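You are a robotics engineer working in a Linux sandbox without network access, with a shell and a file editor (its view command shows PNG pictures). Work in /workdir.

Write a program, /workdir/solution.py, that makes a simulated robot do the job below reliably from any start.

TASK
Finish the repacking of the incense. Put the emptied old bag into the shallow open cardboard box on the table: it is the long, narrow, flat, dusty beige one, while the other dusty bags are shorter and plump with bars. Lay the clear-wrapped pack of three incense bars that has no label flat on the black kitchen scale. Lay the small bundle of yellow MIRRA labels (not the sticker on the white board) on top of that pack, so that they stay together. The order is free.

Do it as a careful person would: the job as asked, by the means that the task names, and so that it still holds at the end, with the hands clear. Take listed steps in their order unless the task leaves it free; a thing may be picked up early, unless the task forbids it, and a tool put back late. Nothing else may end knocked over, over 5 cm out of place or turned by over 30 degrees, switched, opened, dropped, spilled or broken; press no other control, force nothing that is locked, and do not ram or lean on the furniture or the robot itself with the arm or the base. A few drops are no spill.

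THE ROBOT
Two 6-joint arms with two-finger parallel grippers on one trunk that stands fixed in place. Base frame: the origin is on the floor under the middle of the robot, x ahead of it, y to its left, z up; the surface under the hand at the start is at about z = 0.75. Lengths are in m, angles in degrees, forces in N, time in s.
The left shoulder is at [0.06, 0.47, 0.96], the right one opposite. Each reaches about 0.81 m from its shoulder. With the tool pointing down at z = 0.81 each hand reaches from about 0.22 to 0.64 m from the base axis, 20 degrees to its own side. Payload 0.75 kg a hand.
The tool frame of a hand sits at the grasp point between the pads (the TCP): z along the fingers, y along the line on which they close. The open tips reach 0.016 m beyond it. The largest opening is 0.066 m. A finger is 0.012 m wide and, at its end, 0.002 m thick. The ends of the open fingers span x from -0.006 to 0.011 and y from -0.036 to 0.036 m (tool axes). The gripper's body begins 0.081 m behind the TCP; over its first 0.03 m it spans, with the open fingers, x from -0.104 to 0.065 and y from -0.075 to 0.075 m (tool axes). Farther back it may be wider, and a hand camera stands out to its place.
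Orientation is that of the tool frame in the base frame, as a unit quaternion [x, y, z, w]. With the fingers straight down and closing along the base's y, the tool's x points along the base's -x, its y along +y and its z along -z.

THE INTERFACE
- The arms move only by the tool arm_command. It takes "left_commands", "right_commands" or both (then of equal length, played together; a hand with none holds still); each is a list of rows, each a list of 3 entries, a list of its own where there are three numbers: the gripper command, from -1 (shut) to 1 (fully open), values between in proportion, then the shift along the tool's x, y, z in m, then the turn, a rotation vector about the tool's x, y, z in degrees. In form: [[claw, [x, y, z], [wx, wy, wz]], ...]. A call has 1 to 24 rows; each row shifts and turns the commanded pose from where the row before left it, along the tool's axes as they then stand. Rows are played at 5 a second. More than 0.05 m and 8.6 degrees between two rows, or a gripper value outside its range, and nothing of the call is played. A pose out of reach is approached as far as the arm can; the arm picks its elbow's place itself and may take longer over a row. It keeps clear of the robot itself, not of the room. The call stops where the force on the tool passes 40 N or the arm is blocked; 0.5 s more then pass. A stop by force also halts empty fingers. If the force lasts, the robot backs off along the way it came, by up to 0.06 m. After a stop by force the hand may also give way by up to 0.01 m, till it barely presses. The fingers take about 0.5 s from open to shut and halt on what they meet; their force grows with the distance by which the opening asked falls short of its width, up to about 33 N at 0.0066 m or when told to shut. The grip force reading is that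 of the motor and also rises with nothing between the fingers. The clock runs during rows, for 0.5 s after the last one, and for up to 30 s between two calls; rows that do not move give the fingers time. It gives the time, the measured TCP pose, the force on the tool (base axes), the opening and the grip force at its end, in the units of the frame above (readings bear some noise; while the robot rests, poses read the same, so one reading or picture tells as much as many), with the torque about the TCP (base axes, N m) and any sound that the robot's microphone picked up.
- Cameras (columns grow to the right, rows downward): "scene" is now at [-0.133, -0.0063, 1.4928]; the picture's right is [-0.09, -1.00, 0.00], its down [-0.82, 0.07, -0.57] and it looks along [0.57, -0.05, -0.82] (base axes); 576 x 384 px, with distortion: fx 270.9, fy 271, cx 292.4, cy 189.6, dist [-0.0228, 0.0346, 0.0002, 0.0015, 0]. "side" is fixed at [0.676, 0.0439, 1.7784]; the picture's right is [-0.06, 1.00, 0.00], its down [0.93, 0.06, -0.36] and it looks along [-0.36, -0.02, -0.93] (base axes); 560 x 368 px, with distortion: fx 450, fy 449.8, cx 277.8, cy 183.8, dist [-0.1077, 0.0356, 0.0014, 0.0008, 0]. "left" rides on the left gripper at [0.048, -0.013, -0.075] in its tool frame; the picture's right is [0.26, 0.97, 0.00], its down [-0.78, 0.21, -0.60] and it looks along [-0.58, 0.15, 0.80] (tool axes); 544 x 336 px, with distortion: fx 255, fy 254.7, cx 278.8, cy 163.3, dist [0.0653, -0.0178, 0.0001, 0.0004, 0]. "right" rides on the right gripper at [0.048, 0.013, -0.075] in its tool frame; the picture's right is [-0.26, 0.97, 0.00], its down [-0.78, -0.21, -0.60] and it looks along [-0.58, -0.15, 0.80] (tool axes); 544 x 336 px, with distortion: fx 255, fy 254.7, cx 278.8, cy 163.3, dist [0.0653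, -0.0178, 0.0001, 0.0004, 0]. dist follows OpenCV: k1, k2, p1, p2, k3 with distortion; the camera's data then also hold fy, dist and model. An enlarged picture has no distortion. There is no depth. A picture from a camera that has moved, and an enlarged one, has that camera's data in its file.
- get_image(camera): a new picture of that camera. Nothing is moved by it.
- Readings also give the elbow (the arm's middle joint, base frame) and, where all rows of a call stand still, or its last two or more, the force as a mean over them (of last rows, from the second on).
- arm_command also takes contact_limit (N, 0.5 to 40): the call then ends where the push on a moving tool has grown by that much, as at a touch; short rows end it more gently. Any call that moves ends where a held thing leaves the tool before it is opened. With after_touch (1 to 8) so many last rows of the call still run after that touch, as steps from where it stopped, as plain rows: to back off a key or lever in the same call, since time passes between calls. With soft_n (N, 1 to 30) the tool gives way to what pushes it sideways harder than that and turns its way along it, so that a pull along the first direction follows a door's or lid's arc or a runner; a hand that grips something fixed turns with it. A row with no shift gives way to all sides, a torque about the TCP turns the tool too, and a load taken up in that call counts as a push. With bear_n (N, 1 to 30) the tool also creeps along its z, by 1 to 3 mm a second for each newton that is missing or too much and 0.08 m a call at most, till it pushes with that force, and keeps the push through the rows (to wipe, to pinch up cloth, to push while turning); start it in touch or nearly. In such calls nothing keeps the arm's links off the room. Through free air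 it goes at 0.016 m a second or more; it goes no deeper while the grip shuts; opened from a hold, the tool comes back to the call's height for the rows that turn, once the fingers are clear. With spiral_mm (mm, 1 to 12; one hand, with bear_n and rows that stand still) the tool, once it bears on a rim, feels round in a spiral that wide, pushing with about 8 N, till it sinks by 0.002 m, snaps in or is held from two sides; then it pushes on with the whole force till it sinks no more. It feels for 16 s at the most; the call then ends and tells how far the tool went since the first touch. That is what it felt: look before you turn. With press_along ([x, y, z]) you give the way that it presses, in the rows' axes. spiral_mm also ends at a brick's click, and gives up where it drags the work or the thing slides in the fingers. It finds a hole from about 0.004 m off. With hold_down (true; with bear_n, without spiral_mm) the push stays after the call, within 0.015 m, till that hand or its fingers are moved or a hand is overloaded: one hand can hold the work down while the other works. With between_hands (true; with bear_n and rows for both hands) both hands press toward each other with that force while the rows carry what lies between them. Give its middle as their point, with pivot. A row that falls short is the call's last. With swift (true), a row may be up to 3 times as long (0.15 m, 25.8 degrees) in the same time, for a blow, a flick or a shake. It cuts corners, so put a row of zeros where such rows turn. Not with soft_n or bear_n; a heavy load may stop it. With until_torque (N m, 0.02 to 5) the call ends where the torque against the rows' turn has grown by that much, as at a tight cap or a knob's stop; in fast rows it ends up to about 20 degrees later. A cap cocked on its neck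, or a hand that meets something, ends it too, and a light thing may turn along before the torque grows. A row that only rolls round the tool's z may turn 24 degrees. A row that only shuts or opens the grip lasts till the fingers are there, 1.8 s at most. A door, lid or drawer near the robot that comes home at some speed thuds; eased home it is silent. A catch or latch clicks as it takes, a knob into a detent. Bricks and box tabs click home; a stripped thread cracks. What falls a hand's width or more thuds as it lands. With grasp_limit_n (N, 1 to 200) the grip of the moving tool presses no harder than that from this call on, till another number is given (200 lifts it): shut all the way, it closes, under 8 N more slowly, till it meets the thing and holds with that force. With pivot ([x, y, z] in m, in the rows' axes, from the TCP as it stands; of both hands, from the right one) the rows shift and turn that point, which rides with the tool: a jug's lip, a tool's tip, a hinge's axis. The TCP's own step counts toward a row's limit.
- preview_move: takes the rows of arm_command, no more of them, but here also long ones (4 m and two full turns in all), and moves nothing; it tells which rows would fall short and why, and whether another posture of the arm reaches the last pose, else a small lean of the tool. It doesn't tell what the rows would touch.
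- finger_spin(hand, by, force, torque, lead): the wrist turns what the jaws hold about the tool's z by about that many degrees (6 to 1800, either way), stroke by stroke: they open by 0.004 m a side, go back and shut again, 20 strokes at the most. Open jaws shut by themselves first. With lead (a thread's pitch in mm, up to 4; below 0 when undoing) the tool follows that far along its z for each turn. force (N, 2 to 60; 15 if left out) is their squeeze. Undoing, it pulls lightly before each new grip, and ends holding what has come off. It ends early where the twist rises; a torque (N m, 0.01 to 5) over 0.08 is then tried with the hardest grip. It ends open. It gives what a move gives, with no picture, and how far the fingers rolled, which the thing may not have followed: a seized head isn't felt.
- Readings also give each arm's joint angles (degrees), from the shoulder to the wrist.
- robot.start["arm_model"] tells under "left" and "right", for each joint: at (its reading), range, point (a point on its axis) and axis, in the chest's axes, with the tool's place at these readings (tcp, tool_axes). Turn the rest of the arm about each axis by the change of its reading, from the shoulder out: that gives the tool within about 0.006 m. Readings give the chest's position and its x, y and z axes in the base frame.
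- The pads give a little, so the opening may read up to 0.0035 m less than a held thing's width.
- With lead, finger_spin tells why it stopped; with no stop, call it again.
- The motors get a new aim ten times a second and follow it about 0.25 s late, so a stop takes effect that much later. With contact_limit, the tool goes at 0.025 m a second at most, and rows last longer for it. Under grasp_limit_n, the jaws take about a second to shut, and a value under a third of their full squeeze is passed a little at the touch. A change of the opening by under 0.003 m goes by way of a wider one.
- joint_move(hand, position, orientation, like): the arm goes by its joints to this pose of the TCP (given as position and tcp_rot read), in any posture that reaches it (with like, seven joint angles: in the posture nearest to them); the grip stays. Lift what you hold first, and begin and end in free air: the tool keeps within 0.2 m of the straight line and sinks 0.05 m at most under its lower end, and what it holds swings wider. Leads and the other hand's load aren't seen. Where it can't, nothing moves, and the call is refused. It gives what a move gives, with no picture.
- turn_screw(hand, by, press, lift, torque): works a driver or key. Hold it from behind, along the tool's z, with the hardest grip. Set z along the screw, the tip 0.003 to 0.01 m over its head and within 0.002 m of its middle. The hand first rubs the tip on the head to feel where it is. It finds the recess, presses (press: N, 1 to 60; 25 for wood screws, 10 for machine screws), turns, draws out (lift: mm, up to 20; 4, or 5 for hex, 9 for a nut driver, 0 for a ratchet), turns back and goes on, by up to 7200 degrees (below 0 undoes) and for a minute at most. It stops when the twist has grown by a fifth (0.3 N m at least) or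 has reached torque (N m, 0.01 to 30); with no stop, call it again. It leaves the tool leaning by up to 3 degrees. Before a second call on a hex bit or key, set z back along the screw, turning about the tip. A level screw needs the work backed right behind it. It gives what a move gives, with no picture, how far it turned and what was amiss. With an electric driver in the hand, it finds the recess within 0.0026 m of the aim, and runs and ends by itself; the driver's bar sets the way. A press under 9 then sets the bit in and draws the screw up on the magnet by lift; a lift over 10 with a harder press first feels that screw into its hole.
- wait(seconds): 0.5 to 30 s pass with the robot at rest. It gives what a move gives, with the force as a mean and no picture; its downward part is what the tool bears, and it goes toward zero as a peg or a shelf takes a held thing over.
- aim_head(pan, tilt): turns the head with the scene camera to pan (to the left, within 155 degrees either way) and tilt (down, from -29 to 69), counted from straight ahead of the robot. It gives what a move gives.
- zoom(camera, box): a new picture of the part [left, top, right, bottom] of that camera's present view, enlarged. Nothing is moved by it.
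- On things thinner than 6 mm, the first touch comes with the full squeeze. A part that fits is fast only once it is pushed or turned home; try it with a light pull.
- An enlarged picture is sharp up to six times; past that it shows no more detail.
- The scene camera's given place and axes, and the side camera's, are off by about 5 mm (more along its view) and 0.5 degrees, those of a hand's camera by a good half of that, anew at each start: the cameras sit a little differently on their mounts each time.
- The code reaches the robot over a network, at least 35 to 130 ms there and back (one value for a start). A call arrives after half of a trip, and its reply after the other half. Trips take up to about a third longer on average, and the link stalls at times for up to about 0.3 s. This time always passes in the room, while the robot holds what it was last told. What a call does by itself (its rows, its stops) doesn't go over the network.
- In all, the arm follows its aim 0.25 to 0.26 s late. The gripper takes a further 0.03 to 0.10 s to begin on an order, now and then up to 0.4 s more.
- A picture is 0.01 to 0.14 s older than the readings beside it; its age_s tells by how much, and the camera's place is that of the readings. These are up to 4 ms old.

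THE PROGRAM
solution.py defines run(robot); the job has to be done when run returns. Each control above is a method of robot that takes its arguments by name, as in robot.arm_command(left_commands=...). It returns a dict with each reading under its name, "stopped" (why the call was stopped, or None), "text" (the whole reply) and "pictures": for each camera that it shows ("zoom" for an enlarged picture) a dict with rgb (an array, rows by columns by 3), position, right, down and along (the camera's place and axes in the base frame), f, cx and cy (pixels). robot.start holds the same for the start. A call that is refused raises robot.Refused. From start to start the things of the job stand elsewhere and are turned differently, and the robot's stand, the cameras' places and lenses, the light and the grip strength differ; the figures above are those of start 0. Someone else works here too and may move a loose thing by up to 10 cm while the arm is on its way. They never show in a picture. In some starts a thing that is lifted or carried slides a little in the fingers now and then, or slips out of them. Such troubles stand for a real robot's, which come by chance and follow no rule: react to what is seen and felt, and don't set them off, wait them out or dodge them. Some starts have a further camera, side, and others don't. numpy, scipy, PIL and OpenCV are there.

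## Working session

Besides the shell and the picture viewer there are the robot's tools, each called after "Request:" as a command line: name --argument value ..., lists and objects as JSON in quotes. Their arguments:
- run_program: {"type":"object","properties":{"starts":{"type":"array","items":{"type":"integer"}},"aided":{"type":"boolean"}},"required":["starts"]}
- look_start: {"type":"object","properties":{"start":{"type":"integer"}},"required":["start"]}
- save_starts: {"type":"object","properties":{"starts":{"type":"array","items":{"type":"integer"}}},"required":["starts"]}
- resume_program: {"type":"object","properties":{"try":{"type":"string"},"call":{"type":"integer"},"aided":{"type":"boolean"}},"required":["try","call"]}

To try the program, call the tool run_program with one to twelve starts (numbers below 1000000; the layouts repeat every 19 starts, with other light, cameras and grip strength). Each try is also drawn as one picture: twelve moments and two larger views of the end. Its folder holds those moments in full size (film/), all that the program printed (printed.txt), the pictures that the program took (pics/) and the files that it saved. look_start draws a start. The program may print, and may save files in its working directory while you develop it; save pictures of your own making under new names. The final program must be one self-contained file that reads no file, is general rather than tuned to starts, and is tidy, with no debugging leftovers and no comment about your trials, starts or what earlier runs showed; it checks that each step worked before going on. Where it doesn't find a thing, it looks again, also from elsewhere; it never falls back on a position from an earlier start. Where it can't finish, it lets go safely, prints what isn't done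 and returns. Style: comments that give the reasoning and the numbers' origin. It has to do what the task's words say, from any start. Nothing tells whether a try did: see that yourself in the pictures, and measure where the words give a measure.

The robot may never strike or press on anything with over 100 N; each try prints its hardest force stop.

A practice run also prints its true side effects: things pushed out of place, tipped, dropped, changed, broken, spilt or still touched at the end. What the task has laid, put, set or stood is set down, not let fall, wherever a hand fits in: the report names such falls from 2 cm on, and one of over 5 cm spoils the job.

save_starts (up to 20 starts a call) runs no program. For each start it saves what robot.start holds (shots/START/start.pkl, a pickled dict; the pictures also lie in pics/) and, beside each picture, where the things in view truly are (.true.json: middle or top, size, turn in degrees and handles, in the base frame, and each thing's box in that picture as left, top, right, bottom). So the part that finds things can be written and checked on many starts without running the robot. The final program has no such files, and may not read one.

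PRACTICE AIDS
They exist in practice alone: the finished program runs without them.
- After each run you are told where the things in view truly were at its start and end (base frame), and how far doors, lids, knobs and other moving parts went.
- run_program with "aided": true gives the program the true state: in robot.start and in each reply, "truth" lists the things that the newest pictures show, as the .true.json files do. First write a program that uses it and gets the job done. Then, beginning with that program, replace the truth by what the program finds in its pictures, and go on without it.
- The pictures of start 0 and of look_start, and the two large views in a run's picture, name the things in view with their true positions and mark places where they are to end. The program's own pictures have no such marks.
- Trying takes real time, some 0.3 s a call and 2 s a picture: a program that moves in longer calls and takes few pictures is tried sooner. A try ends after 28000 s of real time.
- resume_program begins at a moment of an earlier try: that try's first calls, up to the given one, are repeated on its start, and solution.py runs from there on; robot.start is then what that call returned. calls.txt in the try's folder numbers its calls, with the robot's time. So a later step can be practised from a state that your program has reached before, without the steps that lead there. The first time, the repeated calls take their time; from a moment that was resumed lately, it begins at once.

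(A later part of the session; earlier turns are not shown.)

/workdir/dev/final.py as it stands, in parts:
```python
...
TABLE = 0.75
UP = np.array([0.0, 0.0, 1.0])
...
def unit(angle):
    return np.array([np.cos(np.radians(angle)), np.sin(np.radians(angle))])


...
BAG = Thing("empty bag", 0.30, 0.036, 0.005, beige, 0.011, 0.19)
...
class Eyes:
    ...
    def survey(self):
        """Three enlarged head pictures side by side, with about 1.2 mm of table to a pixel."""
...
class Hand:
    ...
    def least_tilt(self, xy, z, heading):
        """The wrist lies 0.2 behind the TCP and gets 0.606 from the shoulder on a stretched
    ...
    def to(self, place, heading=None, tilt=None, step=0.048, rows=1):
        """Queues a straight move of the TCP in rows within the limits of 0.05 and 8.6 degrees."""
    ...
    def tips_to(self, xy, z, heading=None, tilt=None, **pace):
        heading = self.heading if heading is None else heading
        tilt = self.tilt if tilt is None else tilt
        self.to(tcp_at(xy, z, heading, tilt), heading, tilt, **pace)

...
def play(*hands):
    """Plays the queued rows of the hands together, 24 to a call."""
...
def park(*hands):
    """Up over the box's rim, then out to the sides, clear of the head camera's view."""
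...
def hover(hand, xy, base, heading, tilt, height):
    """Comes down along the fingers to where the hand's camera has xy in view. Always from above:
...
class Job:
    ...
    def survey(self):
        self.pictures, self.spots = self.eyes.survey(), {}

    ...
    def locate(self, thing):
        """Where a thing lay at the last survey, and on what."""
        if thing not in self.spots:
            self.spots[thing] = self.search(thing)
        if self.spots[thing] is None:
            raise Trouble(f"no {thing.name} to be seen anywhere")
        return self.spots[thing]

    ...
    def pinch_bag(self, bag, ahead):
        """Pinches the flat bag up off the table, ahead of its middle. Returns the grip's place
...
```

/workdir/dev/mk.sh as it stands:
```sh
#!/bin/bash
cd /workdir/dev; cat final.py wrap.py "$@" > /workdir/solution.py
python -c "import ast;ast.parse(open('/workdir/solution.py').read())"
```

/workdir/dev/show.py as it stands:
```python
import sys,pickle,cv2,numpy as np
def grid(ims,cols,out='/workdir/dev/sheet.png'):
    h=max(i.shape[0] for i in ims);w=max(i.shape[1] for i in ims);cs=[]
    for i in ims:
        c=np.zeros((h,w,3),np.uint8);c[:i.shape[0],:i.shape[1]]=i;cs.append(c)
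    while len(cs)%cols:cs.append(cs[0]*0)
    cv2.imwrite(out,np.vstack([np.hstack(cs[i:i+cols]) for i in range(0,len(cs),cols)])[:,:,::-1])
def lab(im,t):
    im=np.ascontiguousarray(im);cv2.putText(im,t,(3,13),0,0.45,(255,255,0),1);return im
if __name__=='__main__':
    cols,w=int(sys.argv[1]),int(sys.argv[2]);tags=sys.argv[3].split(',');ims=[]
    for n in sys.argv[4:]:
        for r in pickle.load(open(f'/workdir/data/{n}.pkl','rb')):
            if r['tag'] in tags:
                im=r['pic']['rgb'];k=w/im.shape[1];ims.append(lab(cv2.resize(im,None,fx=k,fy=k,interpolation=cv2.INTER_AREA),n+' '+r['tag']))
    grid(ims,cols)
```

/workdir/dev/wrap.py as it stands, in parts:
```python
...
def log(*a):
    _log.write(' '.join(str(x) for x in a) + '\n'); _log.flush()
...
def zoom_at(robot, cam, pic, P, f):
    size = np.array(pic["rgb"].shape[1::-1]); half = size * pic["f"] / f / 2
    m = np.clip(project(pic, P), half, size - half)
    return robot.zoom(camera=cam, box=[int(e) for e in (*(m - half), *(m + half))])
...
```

View /workdir/dev/sheet.png

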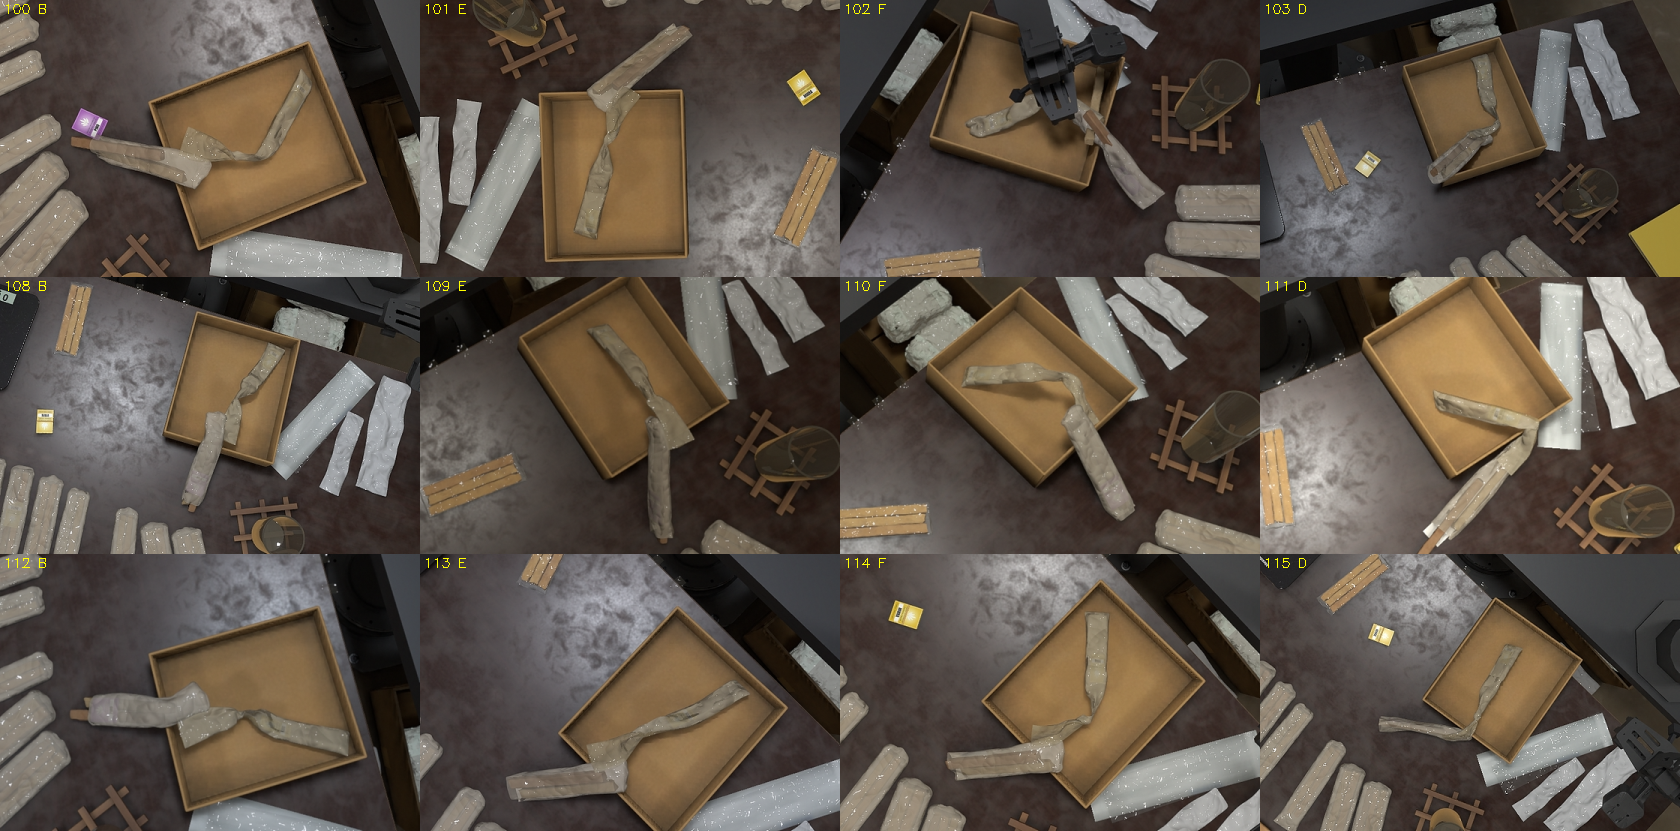

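```bash
cd /workdir; grep -h "^l \|PRINT" runs/022_start111/log.txt | cut -c1-150 | tail -14; echo; grep -h "^l \|PRINT" runs/022_start102/log.txt | cut -c1-120 | sed -n 5,22p; ls runs/022_start111/film; python - <<'E'
import sys,glob;sys.path.insert(0,'/workdir/dev')
from show import grid,lab
import cv2
ims=[]
for n in (111,102):
    fs=sorted(glob.glob(f'/workdir/runs/022_start{n}/film/*.png'))
    for f in fs[6:10]:
        im=cv2.imread(f)[:,:,::-1];k=420/im.shape[1];ims.append(lab(cv2.resize(im,None,fx=k,fy=k,interpolation=cv2.INTER_AREA),f'{n} '+f.split('/')[-1]))
grid(ims,4)
E
```

```text
l t=7.7 p=[0.5101 0.0525 0.8728] err=[-2.9 -1.2  3.4] h=6 a=30 F=[-14.0, 15.1, 0.9] gap=0.0658 
l t=9.1 p=[0.56   0.0594 0.8027] err=[-2.2 -0.6  3.3] h=6 a=30 F=[-18.3, 18.2, 4.2] gap=0.0541 
l t=10.8 p=[0.5636 0.0565 0.7714] err=[-0.9 -3.8 11. ] h=6 a=30 F=[-20.6, 17.9, 12.6] gap=0.0543 
l t=11.7 p=[0.5645 0.0555 0.7717] err=[-0.  -4.8 16.3] h=6 a=30 F=[-20.8, 18.9, 14.9] gap=0.0545 
l t=13.5 p=[0.5644 0.0596 0.7715] err=[-0.1 -0.7 -1.2] h=6 a=30 F=[-8.6, 10.0, 2.9] gap=0.0017 
l t=15.0 p=[0.5813 0.0656 0.8301] err=[ -3.5   3.5 -29.3] h=6 a=39 F=[0.1, 0.1, -8.1] gap=0.0017 
l t=16.4 p=[0.589  0.0667 0.8712] err=[-21.4 -18.4 -73.2] h=-9 a=37 F=[-9.7, 9.7, 1.6] gap=0.0017 stopped in row 4 (left hand): the force on the tool 
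l t=17.6 p=[0.6068 0.0856 0.9107] err=[ -3.6   0.5 -33.7] h=-9 a=37 F=[0.4, -1.3, -8.9] gap=0.0017 
l t=18.9 p=[0.6081 0.1644 0.9189] err=[ -0.9  -1.7 -25.2] h=-29 a=25 F=[20.3, -12.4, -2.7] gap=0.0017 
l t=20.3 p=[0.5186 0.1863 0.9259] err=[ -0.5   0.1 -18.2] h=-31 a=25 F=[16.7, -9.7, -0.8] gap=0.0017 
l t=22.2 p=[0.5004 0.1979 0.8047] err=[ 1.3 -3.3  5.6] h=-31 a=25 F=[3.0, -2.2, 6.0] gap=0.0017 
l t=24.1 p=[0.467  0.2639 0.7777] err=[ -1.5   0.9 -11.4] h=11 a=25 F=[12.1, -7.2, -8.5] gap=0.0017 
l t=26.0 p=[0.4645 0.2661 0.8831] err=[ -4.    3.1 -16. ] h=11 a=25 F=[0.7, 1.1, -8.1] gap=0.0397 
PRINT All three steps are done.

l t=11.7 p=[0.537  0.0596 0.7684] err=[ 0.7 -1.1 -1.2] h=7 a=17 F=[19.0, -18.7, 3.0] gap=0.0012 
l t=13.1 p=[0.5534 0.0669 0.8374] err=[ -1.9   3.9 -21.9] h=7 a=29 F=[24.0, -24.5, -3.0] gap=0.0012 
l t=14.6 p=[0.5766 0.0862 0.9194] err=[ -2.5  -0.2 -25. ] h=-8 a=30 F=[1.1, -2.3, -7.6] gap=0.0012 
l t=15.9 p=[0.5778 0.1644 0.9259] err=[  0.1  -1.9 -17.6] h=-18 a=17 F=[22.5, -14.6, -0.2] gap=0.0012 
l t=17.3 p=[0.4886 0.1958 0.9317] err=[  1.    0.3 -11.8] h=2 a=17 F=[15.6, -10.9, 1.1] gap=0.0012 
l t=18.9 p=[0.4338 0.2486 0.8812] err=[ 0.6 -0.5 -7.3] h=42 a=17 F=[14.4, -10.1, -2.5] gap=0.0012 
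l t=20.6 p=[0.4374 0.2468 0.8288] err=[ 4.2 -2.3 35.3] h=42 a=17 F=[0.2, -0.4, 1.2] gap=0.0012 stopped in row 4 (left ha
l t=21.9 p=[0.4375 0.2469 0.8287] err=[ 4.3 -2.2 35.2] h=42 a=17 F=[-0.2, 0.3, 2.5] gap=0.0012 stopped in row 2 (left ha
l t=23.3 p=[0.4376 0.247  0.8286] err=[ 4.4 -2.1 35.1] h=42 a=17 F=[1.4, -0.7, 2.4] gap=0.0012 stopped in row 2 (left ha
l t=24.6 p=[0.4376 0.247  0.8286] err=[ 4.4 -2.1 35.1] h=42 a=17 F=[0.8, -1.8, 2.6] gap=0.0012 stopped in row 2 (left ha
l t=26.0 p=[0.4377 0.2471 0.8286] err=[ 4.5 -2.  35.1] h=42 a=17 F=[-1.1, -0.4, 3.3] gap=0.0012 stopped in row 2 (left h
l t=27.3 p=[0.4377 0.2471 0.8286] err=[ 4.5 -2.  35.1] h=42 a=17 F=[-0.7, 0.5, 2.5] gap=0.0012 stopped in row 2 (left ha
l t=28.6 p=[0.4377 0.2471 0.8285] err=[ 4.5 -2.  35. ] h=42 a=17 F=[0.1, -1.9, 3.6] gap=0.0012 stopped in row 2 (left ha
l t=29.9 p=[0.4378 0.2471 0.8285] err=[ 4.6 -2.  35. ] h=42 a=17 F=[3.1, -3.1, 1.7] gap=0.0012 stopped in row 2 (left ha
PRINT Trouble in putting the empty bag into the box: stopped in row 2 (left hand): the force on the tool passed its limi
l t=30.7 p=[0.4378 0.2471 0.8284] err=[ 0.   0.  11.9] h=42 a=17 F=[-13.3, 11.0, 13.8] gap=0.0012 
l t=31.5 p=[0.4379 0.2472 0.8283] err=[ 0.1  0.1 23.8] h=42 a=17 F=[-14.6, 10.5, 28.7] gap=0.0012 
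l t=37.9 p=[0.4378 0.247  0.8285] err=[  0.   -0.1 -45.8] h=42 a=17 F=[-0.2, 0.6, -1.0] gap=0.0035 stopped in row 5 (lef
00_0s.png
01_1s.png
02_1s.png
03_8s.png
04_14s.png
05_19s.png
06_19s.png
07_24s.png
08_33s.png
09_33s.png
10_33s.png
11_33s.png
```

View /workdir/dev/sheet.png

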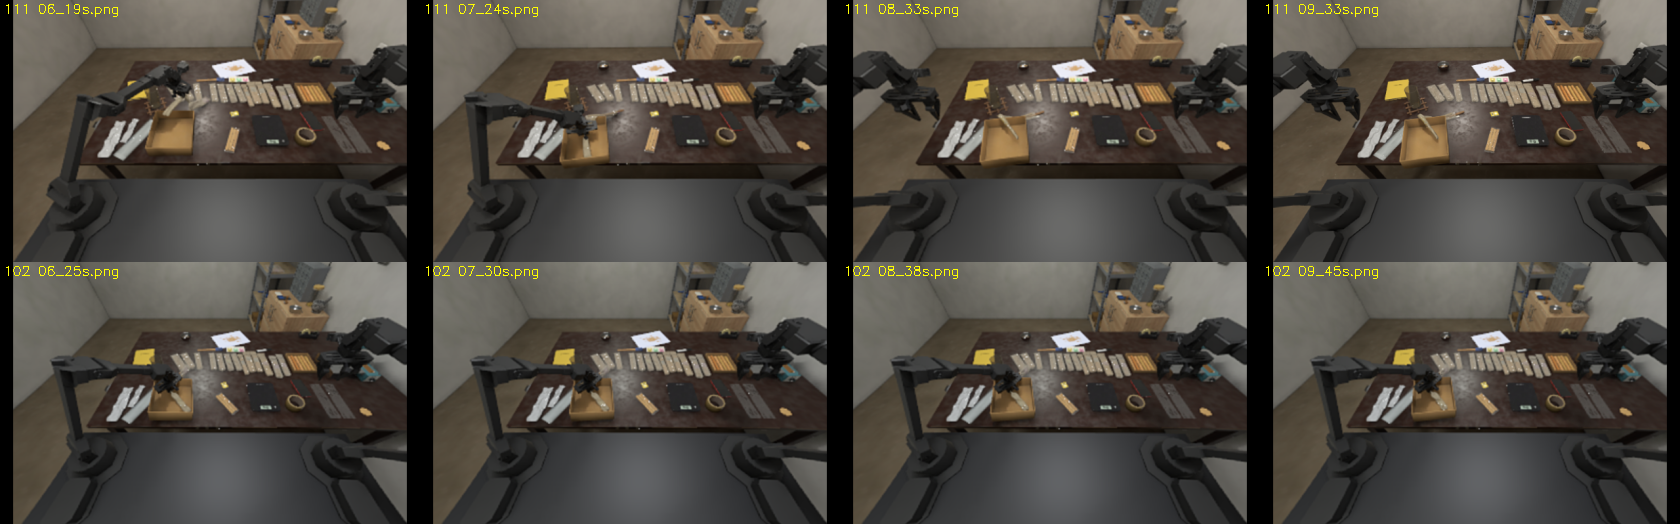

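```bash
cd /workdir; ls runs | sed 's/_start/:/' | tr '\n' ' '; echo; grep -rl "side effects\|pushed out" runs --include=*.txt --include=*.json 2>/dev/null | head; for d in runs/00[2-9]* runs/01[0-3]*; do echo $d $(wc -l < $d/calls.txt) $(tail -1 $d/calls.txt | cut -c1-60); done | head -60; ls runs/022_start111/pics | tail -8; tail -3 runs/022_start111/calls.txt | cut -c1-200
```

```text
002:0 003:0 004:0 005:0 006:1 006:2 006:3 006:4 007:10 007:11 007:12 007:13 007:14 007:15 007:16 007:5 007:6 007:7 007:8 007:9 008:24 008:25 008:26 008:28 008:29 008:30 008:32 008:36 008:37 010:43 010:47 010:51 010:55 010:56 010:62 010:70 010:75 011:51 013:100 013:101 013:102 013:103 013:104 013:105 013:106 013:107 013:108 013:109 013:110 013:111 014:100 014:101 014:102 014:103 014:104 014:105 014:106 014:107 014:108 014:109 014:110 014:111 015:100 015:101 015:102 015:103 015:104 015:105 015:106 015:107 015:108 015:109 015:110 015:111 016:111 017:111 018:111 019:108 019:109 019:110 019:111 019:112 019:113 019:114 019:115 019:116 019:117 019:118 019:119 020:107 020:110 021:104 021:105 021:106 021:107 022:100 022:101 022:102 022:103 022:108 022:109 022:110 022:111 022:112 022:113 022:114 022:115 
runs/002_start0 15 15 10.3 s wait
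runs/003_start0 36 36 31.5 s zoom
runs/004_start0 47 47 46.6 s zoom
runs/005_start0 28 28 23.3 s zoom
runs/006_start1 29 29 16.1 s get_image
runs/006_start2 33 33 17.4 s get_image
runs/006_start3 29 29 14.4 s get_image
runs/006_start4 33 33 18.2 s get_image
runs/007_start10 33 33 16.5 s get_image
runs/007_start11 29 29 14.3 s get_image
runs/007_start12 28 28 15.7 s get_image
runs/007_start13 23 23 13.1 s get_image
runs/007_start14 28 28 15.9 s get_image
runs/007_start15 33 33 16.7 s get_image
runs/007_start16 23 23 12.8 s get_image
runs/007_start5 28 28 19.5 s get_image
runs/007_start6 27 27 15.5 s get_image
runs/007_start7 27 27 15.6 s get_image
runs/007_start8 38 38 25.2 s get_image
runs/007_start9 38 38 24.0 s get_image
runs/008_start24 31 31 18.9 s get_image
runs/008_start25 9 9 8.3 s zoom
runs/008_start26 32 32 15.7 s get_image
runs/008_start28 32 32 19.6 s get_image
runs/008_start29 33 33 21.8 s get_image
runs/008_start30 33 33 19.8 s get_image
runs/008_start32 33 33 19.1 s get_image
runs/008_start36 33 33 22.5 s get_image
runs/008_start37 31 31 19.4 s get_image
runs/010_start43 15 15 21.7 s zoom
runs/010_start47 10 10 11.1 s zoom
runs/010_start51 40 40 35.3 s get_image
runs/010_start55 10 10 11.6 s zoom
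runs/010_start56 10 10 10.3 s zoom
runs/010_start62 10 10 10.7 s zoom
runs/010_start70 15 15 21.2 s zoom
runs/010_start75 15 15 21.8 s zoom
runs/011_start51 55 55 46.8 s get_image
runs/013_start100 56 56 47.5 s zoom
runs/013_start101 59 59 55.3 s zoom
runs/013_start102 41 41 36.8 s arm_command
runs/013_start103 54 54 44.0 s zoom
runs/013_start104 23 23 28.4 s arm_command
runs/013_start105 41 41 39.9 s arm_command
runs/013_start106 59 59 51.2 s zoom
runs/013_start107 23 23 24.1 s arm_command
runs/013_start108 24 24 30.5 s arm_command
runs/013_start109 41 41 43.1 s arm_command
runs/013_start110 54 54 49.7 s zoom
runs/013_start111 44 44 44.1 s arm_command
028_zoom.json
028_zoom.png
029_zoom.json
029_zoom.png
032_scene.json
032_scene.png
033_zoom.json
033_zoom.png
26 32.8 s wait
27 32.9 s get_image
28 33.1 s zoom
```

View /workdir/runs/022_start111/film.png

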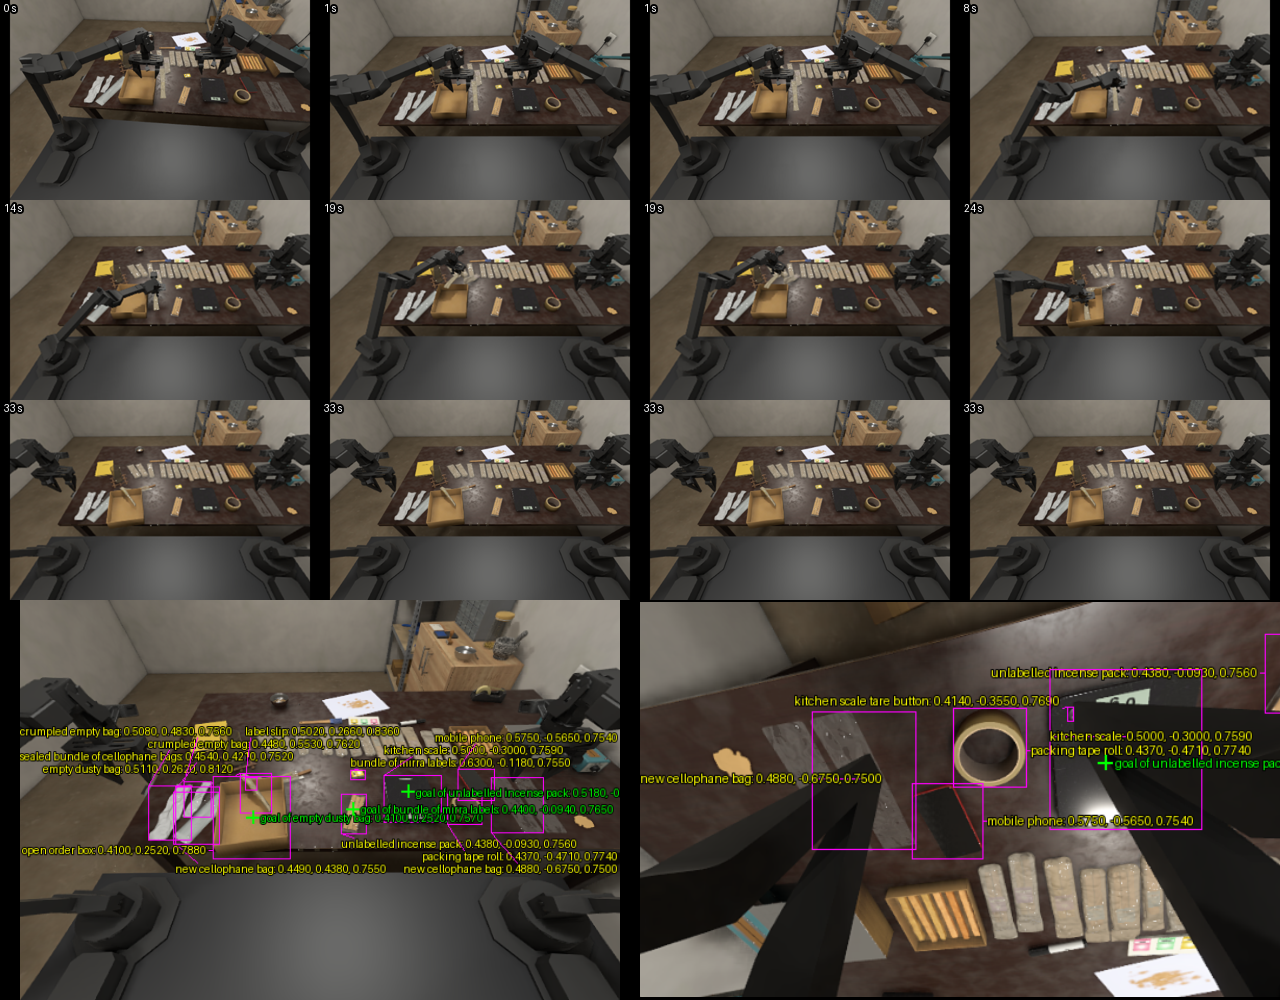

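```bash
cd /workdir; cat dev/e7.py | head -70; ls runs/011_start51/pics | grep png | tr '\n' ' '; cat runs/011_start51/printed.txt | cut -c1-170 | head -50
```

```text
def ht(R):
    y=R[:,1];h=np.degrees(np.arctan2(-y[0],y[1]));d=np.array([np.cos(np.radians(h)),np.sin(np.radians(h)),0])
    return h,np.degrees(np.arctan2(R[:,2]@d,-R[2,2]))
def glide(A,p,h,a):
    h0,a0=ht(A.cR);p0=A.cp.copy();p=np.array(p,float)
    n=int(max(1,np.ceil(np.linalg.norm(p-p0)/0.045),np.ceil(np.hypot(h-h0,a-a0)/7.5)));rows=[]
    for i in range(1,n+1):rows+=A.rows(p0+(p-p0)*i/n,rot(h0+(h-h0)*i/n,a0+(a-a0)*i/n),turn=8.5,step=0.049)
    r=A.send(rows,'glide')
    if r['stopped']:print(r['text']);raise SystemExit
def run(robot):
    L=Arm(robot,'left');Rr=Arm(robot,'right')
    sc=robot.get_image(camera='scene')['pictures']['scene']
    def look(tag,P):
        print(tag)
        r=zoom_at(robot,'scene',sc,P,5);rep(r,['empty dusty bag','dusty pino bag']);robot.get_image(camera='left');robot.get_image(camera='right')
    ne=np.array([0.457,-0.043,0.75]);d=np.array([0.087,-0.163,0]);d/=np.linalg.norm(d)
    gr=ne+0.16*d;hr=ang(-d);RR=rot(hr,40);pr=tcp_for(gr,RR)
    glide(Rr,pr+[0,0,0.12],25,0);glide(Rr,pr+[0,0,0.07],hr,40)
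    pinch(Rr,pr)
    r=zoom_at(robot,'scene',sc,ne,5);rep(r);b=T(r,'empty dusty bag')
    cs=np.array(b['corners']);o=np.argsort(-cs[:,0]);fe=cs[o[:2]].mean(0);fe[2]=0.75;e=cs[o[0]]-cs[o[1]];e=np.array([e[1],-e[0],0]);e*=np.sign(e[0])/np.linalg.norm(e)
    gl=fe-0.016*e+0.006*np.array([-e[1],e[0],0]);hl=ang(e);al=max(35,need_tilt('left',gl,hl,0.59));Rl=rot(hl,al);pl=tcp_for(gl,Rl);print('left',gl,hl,al)
    L.grip=0.35
    glide(L,pl+[-0.02,0.03,0.08],hl,al);look('hover',ne)
    pinch(L,pl);look('held',ne)
    L.go(L.cp+[0,0.0,0.03],n=1)
    for k in range(6):
        L.go(L.cp+np.array([0,0.7,0.7])*0.025,step=0.015,tag='pull');Rr.take(L.r);print('    R',Rr.p,Rr.F,Rr.gap);look('pull',ne)ls: cannot access 'runs/011_start51/pics': No such file or directory
```

```bash
cd /workdir; for d in runs/00* runs/01[01]*; do echo -n "$d:$(ls $d/pics 2>/dev/null | grep -c png) "; done; echo; ls runs/011_start51; cat runs/005_start0/printed.txt | cut -c1-200 | head -30; cat dev/e5.py | cut -c1-260 | head -70
```

```text
runs/002_start0:5 runs/003_start0:0 runs/004_start0:0 runs/005_start0:0 runs/006_start1:0 runs/006_start2:0 runs/006_start3:0 runs/006_start4:0 runs/007_start10:0 runs/007_start11:0 runs/007_start12:0 runs/007_start13:0 runs/007_start14:0 runs/007_start15:0 runs/007_start16:0 runs/007_start5:0 runs/007_start6:0 runs/007_start7:0 runs/007_start8:0 runs/007_start9:0 runs/008_start24:0 runs/008_start25:0 runs/008_start26:0 runs/008_start28:0 runs/008_start29:0 runs/008_start30:0 runs/008_start32:0 runs/008_start36:0 runs/008_start37:0 runs/010_start43:0 runs/010_start47:0 runs/010_start51:0 runs/010_start55:0 runs/010_start56:0 runs/010_start62:0 runs/010_start70:0 runs/010_start75:0 runs/011_start51:0 
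calls.txt
film.png
log.txt
printed.txt
solution.py
go         t=2.2 p=[ 0.2816 -0.3985  1.0963] err=[ 1.6  1.5 -3.7] rerr=[0.5 0.2 0.1] F=[11.5  4.6  4.5] gap=0.0659 gf=0.0 stop=
go         t=5.2 p=[0.4012 0.1102 0.8834] err=[-2.8  1.2  3.4] rerr=[ 0.1  0.2 -0.3] F=[-13.3  13.6  -1.3] gap=0.058 gf=0.1 stop=
go         t=6.9 p=[0.4063 0.1061 0.7923] err=[ 2.3 -2.9  7.3] rerr=[-0.2 -0.4  0. ] F=[ 4.1 -3.4  3.7] gap=0.058 gf=0.0 stop=
touch      t=9.1 p=[0.4046 0.1082 0.7676] err=[ 0.6 -0.8 27.6] rerr=[0.1 0.1 0. ] F=[ 1.1 -1.9 -1.8] gap=0.058 gf=0.1 stop=stopped in row 8 (left hand): the force on the tool changed 
jaw        t=11.2 p=[0.4036 0.1088 0.7674] err=[-0.4 -0.2 -0.2] rerr=[0.2 0.5 0.1] F=[10.1 -9.9  0.3] gap=0.0017 gf=18.6 stop=
     empty dusty bag [0.503, 0.113, 0.757] [[0.651, 0.107, 0.752], [0.646, 0.154, 0.753], [0.354, 0.106, 0.754], [0.373, 0.073, 0.751]] 0.779
     label slip [0.477, 0.112, 0.751] 1.0 0.752
     dusty pino bag [0.703, 0.099, 0.757] [[0.809, 0.086, 0.751], [0.801, 0.142, 0.752], [0.596, 0.103, 0.755], [0.604, 0.065, 0.756]] 0.767
     open order box [0.418, 0.276, 0.787] -89.0 None
go         t=12.2 p=[0.4019 0.1105 0.7799] err=[-2.1  1.5 -9.7] rerr=[0.8 0.7 0. ] F=[ 11.  -11.6  -6.5] gap=0.0017 gf=18.5 stop=
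go         t=13.6 p=[0.3782 0.1121 0.7823] err=[-0.8  3.1 -7.3] rerr=[1.  0.8 0. ] F=[ 14.2 -13.8  -6. ] gap=0.0017 gf=18.3 stop=
     empty dusty bag [0.477, 0.114, 0.765] [[0.626, 0.106, 0.753], [0.621, 0.152, 0.752], [0.328, 0.11, 0.77], [0.343, 0.08, 0.77]] 0.794
     label slip [0.453, 0.114, 0.764] 1.0 0.77
     dusty pino bag [0.679, 0.098, 0.757] [[0.784, 0.086, 0.751], [0.776, 0.142, 0.752], [0.571, 0.102, 0.756], [0.58, 0.064, 0.756]] 0.768
     open order box [0.418, 0.276, 0.787] -89.0 None
     dusty pino bag [0.679, 0.098, 0.757] [[0.784, 0.086, 0.751], [0.776, 0.142, 0.752], [0.571, 0.102, 0.756], [0.58, 0.064, 0.756]] 0.768
go         t=15.2 p=[0.3537 0.1116 0.7837] err=[-0.3  2.6 -5.9] rerr=[1.  0.7 0. ] F=[ 12.7 -13.6  -6.8] gap=0.0017 gf=18.8 stop=
     empty dusty bag [0.453, 0.113, 0.766] [[0.601, 0.103, 0.752], [0.597, 0.15, 0.752], [0.304, 0.109, 0.771], [0.322, 0.076, 0.768]] 0.795
     label slip [0.438, 0.111, 0.764] 1.0 0.769
     dusty pino bag [0.654, 0.095, 0.757] [[0.759, 0.082, 0.751], [0.752, 0.138, 0.752], [0.547, 0.1, 0.756], [0.555, 0.062, 0.756]] 0.768
     open order box [0.418, 0.276, 0.787] -89.0 None
     dusty pino bag [0.654, 0.095, 0.757] [[0.759, 0.082, 0.751], [0.752, 0.138, 0.752], [0.547, 0.1, 0.756], [0.555, 0.062, 0.756]] 0.768
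go         t=16.9 p=[0.3295 0.1125 0.7847] err=[ 0.5  3.5 -4.9] rerr=[1.  0.7 0. ] F=[ 11.9 -12.9  -5.3] gap=0.0017 gf=18.3 stop=
     empty dusty bag [0.429, 0.113, 0.767] [[0.577, 0.101, 0.752], [0.573, 0.148, 0.753], [0.279, 0.11, 0.772], [0.298, 0.077, 0.769]] 0.796
     label slip [0.422, 0.113, 0.763] 1.0 0.769
     dusty pino bag [0.63, 0.092, 0.757] [[0.735, 0.077, 0.751], [0.728, 0.133, 0.752], [0.522, 0.099, 0.756], [0.53, 0.061, 0.755]] 0.768
     open order box [0.418, 0.276, 0.787] -89.0 None
     dusty pino bag [0.63, 0.092, 0.757] [[0.735, 0.077, 0.751], [0.728, 0.133, 0.752], [0.522, 0.099, 0.756], [0.53, 0.061, 0.755]] 0.768
go         t=18.5 p=[0.3048 0.1123 0.7856] err=[ 0.8  3.3 -4. ] rerr=[1.  0.6 0. ] F=[  9.9 -12.7  -5.1] gap=0.0017 gf=18.3 stop=
     empty dusty bag [0.403, 0.112, 0.767] [[0.551, 0.1, 0.752], [0.548, 0.146, 0.753], [0.254, 0.11, 0.773], [0.273, 0.076, 0.77]] 0.797
def rad(h,p):
    d=np.array(p)-SH[h];return np.degrees(np.arctan2(d[1],d[0]))
def pinch(A,p,g=-1,**kw):
    rows=A.rows(p+[0,0,0.012],A.cR,step=0.05)+A.rows(p-[0,0,0.013],A.cR,n=2)+A.rows(A.cp,A.cR,n=1)+A.rows(p+[0,0,0.004],A.cR,n=1)
    A.send(rows,'land');print('   nominal z',p[2].round(4),'got',A.p[2])
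    A.jaw(g,1,**kw)
def run(robot):
    L=Arm(robot,'left');Rr=Arm(robot,'right')
    sc=robot.start['pictures']['scene'];sd=robot.start['pictures']['side'];tr=robot.start
    lab=T(tr,'bundle of mirra labels')['centre']
    V={(0.626,-0.117):'Ax',(0.561,-0.073):'Aup',(0.545,-0.071):'P1',(0.622,-0.085):'P2',(0.544,-0.059):'P3',(0.457,-0.076):'S8',
       (0.59,-0.117):'S4',(0.626,-0.227):'S14',(0.619,-0.182):'Afwd'}[tuple(lab[:2])]
    print(V)
    c=np.array(T(tr,'empty dusty bag')['centre']);c[2]=0.75
    hook=c+[0.10,-0.01,0]
    def look(tag,h='left'):
        print(tag)
        r=zoom_at(robot,'scene',sc,hook-[0.05,0,0],3);rep(r,['empty dusty bag','dusty pino bag'])
        r=zoom_at(robot,'side',sd,hook,2.5);rep(r,['dusty pino bag','open order box']);robot.get_image(camera=h)
    gr=c+[-0.128,-0.012,0];hr=40
    ar=need_tilt('right',gr,hr,0.59);RR=rot(hr,ar);pr=tcp_for(gr,RR);print('right',ar)
    L.grip=-1;Rr.grip=0.75
    both(robot,L,Rr,[0.50,0.27,0.97],rot(-30,20),pr+[0,0,0.06],RR,9)
    pinch(Rr,pr);look('pinched','right')
    if V[0]=='A':
        Rr.go(Rr.cp+[0,0,0.035],n=1)
        Rr.go(Rr.cp+[-0.14,-0.01,0],n=4)
        r=zoom_at(robot,'side',sd,hook-[0.05,0,0],2.5);rep(r);t=T(r,'dusty pino bag')
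        cs=np.array(t['corners']);o=np.argsort(cs[:,0]);ne=cs[o[:2]].mean(0);fe=cs[o[2:]].mean(0);d=(fe-ne)/np.linalg.norm(fe-ne)
        gl=ne+0.085*d;gl[2]=0.75;hl=np.degrees(np.arctan2(d[1],d[0]))-15
        al=need_tilt('left',gl,hl,0.594);Rl=rot(hl,al);pl=tcp_for(gl,Rl);print('left',gl,hl,al)
        L.grip=1;L.go(pl+[0,0,0.08],Rl,step=0.05,turn=8);pinch(L,pl);look('held')
        D={'Ax':[[-0.02,0,0]]*4,'Aup':[[0.03,0.03,0.07],[-0.01,0.02,0.03],[-0.01,0.02,0.03],[-0.01,0.02,0.03]],'Afwd':[[0.04,0.01,0.0],[0.04,0.01,0.0],[-0.06,0.03,0.0],[-0.06,0.03,0]]}[V]
    else:
        D=[[-0.025,0,0]]*5
        if V[0]=='S':
            gl=c+[0.072,0.005,0];hl=-20;L.grip=0.6
        else:
            gl=c+{'P1':[0.135,-0.028,0.013],'P2':[0.088,-0.028,0],'P3':[0.112,-0.036,0.0]}[V];hl=rad('left',gl);L.grip=0.2 if V=='P3' else -1
        al=need_tilt('left',gl,hl,0.592);Rl=rot(hl,al);pl=tcp_for(gl,Rl);print('left',gl,hl,al)
        L.go(pl+[0,0,0.09],Rl,step=0.05,turn=8)
        if V=='P1':land(L,pl,0.022)
        elif V=='P2':land(L,pl,0.012)
        elif V=='P3':pinch(L,pl)
        else:pinch(L,pl,int(V[1:])/33-1)
        look('held')
        Rr.go(Rr.cp+[0,0,0.03],n=1)
    for d in D:
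        Rr.go(Rr.cp+d,step=0.015,tag='pull');L.take(Rr.r);print('    L',L.p,L.F,L.gap);look('pull')
```

```bash
cd /workdir; for r in 011_start51 010_start51; do echo == $r; grep -v "^ *\(label\|open\)" runs/$r/log.txt | cut -c1-175 | tail -22; done; ls runs/002_start0/pics
```

```text
== 011_start51
     empty dusty bag [0.396, -0.009, 0.782] [[0.496, -0.009, 0.799], [0.262, 0.034, 0.751], [0.254, -0.007, 0.759], [0.498, -0.059, 0.794]] 0.814
     dusty pino bag [0.5, -0.112, 0.78] [[0.553, -0.183, 0.76], [0.476, -0.032, 0.804], [0.451, -0.038, 0.805], [0.529, -0.198, 0.75]] 0.812
pull       t=42.6 p=[ 0.4913 -0.0202  0.8305] err=[-15.4383 -21.3899 -25.4158] rerr=[ 0.8  1.4 -1.3] F=[-0.9 -5.4 -1.2] gap=0.0015 gf=26.0 stop=stopped in row 2 (left hand): t
    R [ 0.5314 -0.1767  0.7831] [9.7 3.3 1.7] 0.023
pull
     empty dusty bag [0.395, -0.017, 0.784] [[0.492, -0.005, 0.803], [0.258, 0.007, 0.75], [0.255, -0.034, 0.761], [0.497, -0.054, 0.798]] 0.819
     dusty pino bag [0.499, -0.108, 0.781] [[0.548, -0.187, 0.765], [0.476, -0.029, 0.809], [0.45, -0.036, 0.811], [0.528, -0.192, 0.75]] 0.818
pull       t=44.1 p=[ 0.4913 -0.0202  0.8305] err=[-15.4383 -38.8899 -42.9158] rerr=[ 0.8  1.4 -1.3] F=[ 0.7 -7.  -2.5] gap=0.0015 gf=25.9 stop=stopped in row 2 (left hand): t
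    R [ 0.5314 -0.1766  0.7831] [8.6 2.7 0.7] 0.0226
pull
     empty dusty bag [0.395, -0.018, 0.784] [[0.492, -0.005, 0.803], [0.258, 0.007, 0.75], [0.255, -0.034, 0.761], [0.497, -0.054, 0.798]] 0.819
     dusty pino bag [0.499, -0.108, 0.78] [[0.548, -0.187, 0.765], [0.476, -0.029, 0.81], [0.45, -0.036, 0.811], [0.528, -0.192, 0.75]] 0.818
pull       t=45.4 p=[ 0.4905 -0.0199  0.8303] err=[-16.2383 -56.0899 -60.6158] rerr=[ 0.8  1.6 -1.4] F=[-16.9  11.   -2.2] gap=0.0015 gf=25.8 stop=stopped in row 2 (left hand)
    R [ 0.5316 -0.1764  0.7833] [7.5 3.3 1.1] 0.0178
pull
     empty dusty bag [0.394, -0.018, 0.784] [[0.492, -0.005, 0.803], [0.257, 0.007, 0.751], [0.254, -0.035, 0.76], [0.496, -0.055, 0.795]] 0.818
     dusty pino bag [0.499, -0.107, 0.776] [[0.549, -0.184, 0.767], [0.474, -0.032, 0.808], [0.45, -0.04, 0.808], [0.529, -0.192, 0.751]] 0.815
pull       t=46.6 p=[ 0.4861 -0.0089  0.8304] err=[-20.6383 -62.5899 -78.0158] rerr=[ 1.5  2.3 -1.7] F=[ 18.1 -22.3  -9.2] gap=0.0015 gf=25.5 stop=
    R [ 0.5294 -0.1713  0.7843] [ 4.5  4.2 -0.2] 0.0017
pull
     empty dusty bag [0.39, -0.013, 0.776] [[0.495, -0.045, 0.795], [0.484, 0.007, 0.801], [0.251, 0.005, 0.751], [0.252, -0.038, 0.754]] 0.819
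     dusty pino bag [0.5, -0.099, 0.777] [[0.544, -0.174, 0.756], [0.469, -0.021, 0.801], [0.447, -0.033, 0.791], [0.529, -0.184, 0.762]] 0.807
== 010_start51
     dusty pino bag [0.5, -0.126, 0.759] [[0.556, -0.198, 0.769], [0.468, -0.04, 0.765], [0.447, -0.046, 0.755], [0.531, -0.214, 0.75]] 0.779
go         t=30.3 p=[0.3507 0.2382 0.8895] err=[-152.4631  296.5005   86.1732] rerr=[15.7 25.8 57.2] F=[-1.3  0.  -9.6] gap=0.0002 gf=21.3 stop=
pull       t=31.3 p=[0.3556 0.243  0.9171] err=[-147.5631  289.3005   86.7732] rerr=[15.6 25.6 57. ] F=[-0.7 -0.3 -9.4] gap=0.0002 gf=20.9 stop=
    R [ 0.5014 -0.1465  0.808 ] [ 0.8  1.2 -5. ] 0.0003
pull
     empty dusty bag [0.411, 0.016, 0.759] [[0.53, -0.066, 0.754], [0.3, 0.114, 0.751], [0.278, 0.077, 0.753], [0.495, -0.085, 0.75]] 0.776
     dusty pino bag [0.5, -0.126, 0.759] [[0.556, -0.198, 0.769], [0.468, -0.04, 0.765], [0.447, -0.046, 0.755], [0.531, -0.214, 0.75]] 0.779
pull       t=32.5 p=[0.3589 0.2473 0.9405] err=[-144.2631  283.6005   87.6732] rerr=[15.6 25.6 57. ] F=[-0.2 -1.4 -9.7] gap=0.0002 gf=20.4 stop=
    R [ 0.5014 -0.1464  0.8084] [ 1.6  1.7 -4.4] 0.0003
pull
     empty dusty bag [0.411, 0.016, 0.759] [[0.53, -0.066, 0.754], [0.3, 0.114, 0.751], [0.278, 0.077, 0.753], [0.495, -0.085, 0.75]] 0.776
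     dusty pino bag [0.5, -0.126, 0.759] [[0.556, -0.198, 0.769], [0.468, -0.04, 0.765], [0.447, -0.046, 0.755], [0.531, -0.214, 0.75]] 0.779
pull       t=33.7 p=[0.3615 0.2519 0.9637] err=[-141.6631  278.2005   88.3732] rerr=[15.6 25.6 57. ] F=[-0.2 -1.  -9.2] gap=0.0002 gf=20.4 stop=
    R [ 0.5015 -0.1464  0.8086] [ 2.6  1.5 -4.3] 0.0003
pull
     empty dusty bag [0.411, 0.016, 0.759] [[0.53, -0.066, 0.754], [0.3, 0.114, 0.751], [0.278, 0.077, 0.753], [0.495, -0.085, 0.75]] 0.776
     dusty pino bag [0.5, -0.126, 0.759] [[0.556, -0.198, 0.769], [0.468, -0.04, 0.765], [0.447, -0.046, 0.755], [0.531, -0.214, 0.75]] 0.779
pull       t=35.0 p=[0.3651 0.2569 0.989 ] err=[-138.0631  273.2005   91.1732] rerr=[15.6 25.6 57. ] F=[-0.9 -1.  -8.9] gap=0.0002 gf=20.3 stop=
    R [ 0.5015 -0.1463  0.8089] [ 2.5  2.9 -4.8] 0.0003
pull
     empty dusty bag [0.411, 0.016, 0.759] [[0.53, -0.066, 0.754], [0.3, 0.114, 0.751], [0.278, 0.077, 0.753], [0.495, -0.085, 0.75]] 0.776
     dusty pino bag [0.5, -0.126, 0.759] [[0.556, -0.198, 0.769], [0.468, -0.04, 0.765], [0.447, -0.046, 0.755], [0.531, -0.214, 0.75]] 0.779
008_zoom.png
010_zoom.png
011_zoom.png
014_left.png
015_zoom.png
```

```bash
cd /workdir; cat > dev/xlib.py <<'E'

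def truth(robot, eyes, P):
    r = zoom_at(robot, 'scene', eyes.head, P, 700)
    T = {t['name']: t for t in r['truth']}
    for n in ('empty dusty bag', 'dusty pino bag'):
        if n in T: log('    ', n, T[n]['centre'], T[n]['corners'])
    return T
def closeup(robot, cam, P, f):
    pic = robot.get_image(camera=cam)['pictures'][cam]
    return zoom_at(robot, cam, pic, P, f)
def safe(*hands):
    try: play(*hands)
    except Trouble as t: log('STOP', str(t)[:90])
E
cat > dev/x1.py <<'E'

def run(robot):
    job = Job(robot); L, R = job.left, job.right
    park(L, R); job.survey()
    bag = job.locate(BAG)
    T = truth(robot, job.eyes, [*bag.xy, 0.75])
    c = np.array(T['empty dusty bag']['centre'][:2]); hook = c + [0.094, -0.013]
    hover(L, hook - [0.03, 0], TABLE, 0, L.least_tilt(hook - [0.03, 0], 0.78, 0), 0.035)
    closeup(robot, 'left', [*hook, 0.756], 700)
    L.to(L.aim + 0.06 * UP)
    grip, err = job.pinch_bag(bag, 0.02)
    L.tips_to(grip, 0.80, L.heading, L.tilt); safe(L)
    L.tips_to(grip - [0.10, 0.01], 0.83, L.heading, L.tilt, step=0.03); safe(L)
    T = truth(robot, job.eyes, [*grip, 0.78])
    cs = np.array(T['dusty pino bag']['corners']); near = cs[np.argsort(cs[:, 0])[:2]]; h = near[near[:, 1].argmax()]
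    log('hook', h)
    for heading, tilt, d, z in ((70, 35, 0.035, 0.0), (50, 45, 0.035, -0.03)):
        R.tips_to(h[:2] - (d + 0.08) * unit(heading), 0.92, heading, tilt)
        R.tips_to(h[:2] - (d + 0.02) * unit(heading), max(h[2] + z + 0.01, 0.785), heading, tilt); safe(R)
        closeup(robot, 'right', h, 900)
    if 'side' in robot.start['pictures']: closeup(robot, 'side', h, 2600)
    closeup(robot, 'scene', h, 1600)
E
dev/mk.sh xlib.py x1.py
```

```text
(no output)
```

Request:
run_program --starts '[101]' --aided true

```text
start 101: the program ran to its end; ended at 23 s after 30 calls; force stops 0; side effects: old bag is still touched; picture: runs/023_start101/film.png
truly, at the start (base frame, m): empty dusty bag middle [0.504, 0.066, 0.756]; order box top [0.418, 0.226, 0.756], turned -89.0 degrees; unlabelled incense pack middle [0.384, -0.078, 0.756], turned 66.0 degrees; kitchen scale pan top [0.468, -0.3, 0.768], turned -90.0 degrees; bundle of mirra labels middle [0.561, -0.073, 0.755], turned -55.0 degrees; open order box middle [0.418, 0.226, 0.787], turned -89.0 degrees; label slip middle [0.479, 0.065, 0.751], its own corners [[0.455, 0.074, 0.751], [0.456, 0.053, 0.751], [0.504, 0.057, 0.751], [0.502, 0.077, 0.751]], 100% lying open; kitchen scale tare button middle [0.364, -0.355, 0.769], slid to -0.0 (shut 0.0, open 0.002); kitchen scale middle [0.45, -0.3, 0.759], turned -90.0 degrees; sealed bundle of cellophane bags middle [0.404, 0.421, 0.752], its own corners [[0.294, 0.518, 0.753], [0.262, 0.456, 0.753], [0.514, 0.324, 0.752], [0.547, 0.387, 0.753]], 100% lying open; new cellophane bag middle [0.399, 0.427, 0.755]; crumpled empty bag middle [0.459, 0.482, 0.757]; packing tape roll middle [0.387, -0.471, 0.774], turned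 -90.0 degrees; dark brown glass tumbler middle [0.66, 0.375, 0.825], turned -90.0 degrees; pino incense bar middle [0.69, 0.055, 0.756], turned -82.0 degrees
truly, at the end (base frame, m): empty dusty bag middle [0.403, 0.062, 0.796]; order box top [0.417, 0.228, 0.757], turned -88.0 degrees; unlabelled incense pack middle [0.384, -0.078, 0.756], turned 66.0 degrees; kitchen scale pan top [0.468, -0.3, 0.768], turned -90.0 degrees; bundle of mirra labels middle [0.561, -0.073, 0.755], turned -55.0 degrees; label slip middle [0.384, 0.062, 0.819], its own corners [[0.365, 0.07, 0.802], [0.358, 0.056, 0.816], [0.402, 0.054, 0.836], [0.409, 0.066, 0.82]], 71% lying open; pino incense bar middle [0.552, 0.057, 0.761], turned -86.0 degrees; pino incense bar middle [0.554, 0.042, 0.757], turned -86.0 degrees; dusty pino bag middle [0.565, 0.049, 0.759]; open order box middle [0.417, 0.227, 0.788], turned -88.0 degrees; pino label slip middle [0.692, 0.057, 0.75], its own corners [[0.663, 0.064, 0.751], [0.676, 0.032, 0.75], [0.72, 0.05, 0.75], [0.708, 0.081, 0.75]], 100% lying open; kitchen scale middle [0.45, -0.3, 0.759], turned -90.0 degrees; kitchen scale tare button middle [0.364, -0.355, 0.769], slid to -0.0 (shut 0.0, open 0.002); sealed bundle of cellophane bags middle [0.404, 0.421, 0.752], its own corners [[0.294, 0.518, 0.753], [0.262, 0.456, 0.753], [0.514, 0.325, 0.752], [0.547, 0.387, 0.753]], 100% lying open; rosa incense bar middle [0.787, 0.014, 0.756], turned -84.0 degrees; new cellophane bag middle [0.399, 0.427, 0.755]
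truly, parts that move: kitchen scale tare button slides from 0 (shut) to 2 (open) mm: -0 at the start, -0 to -0 on the way, -0 at the end
```

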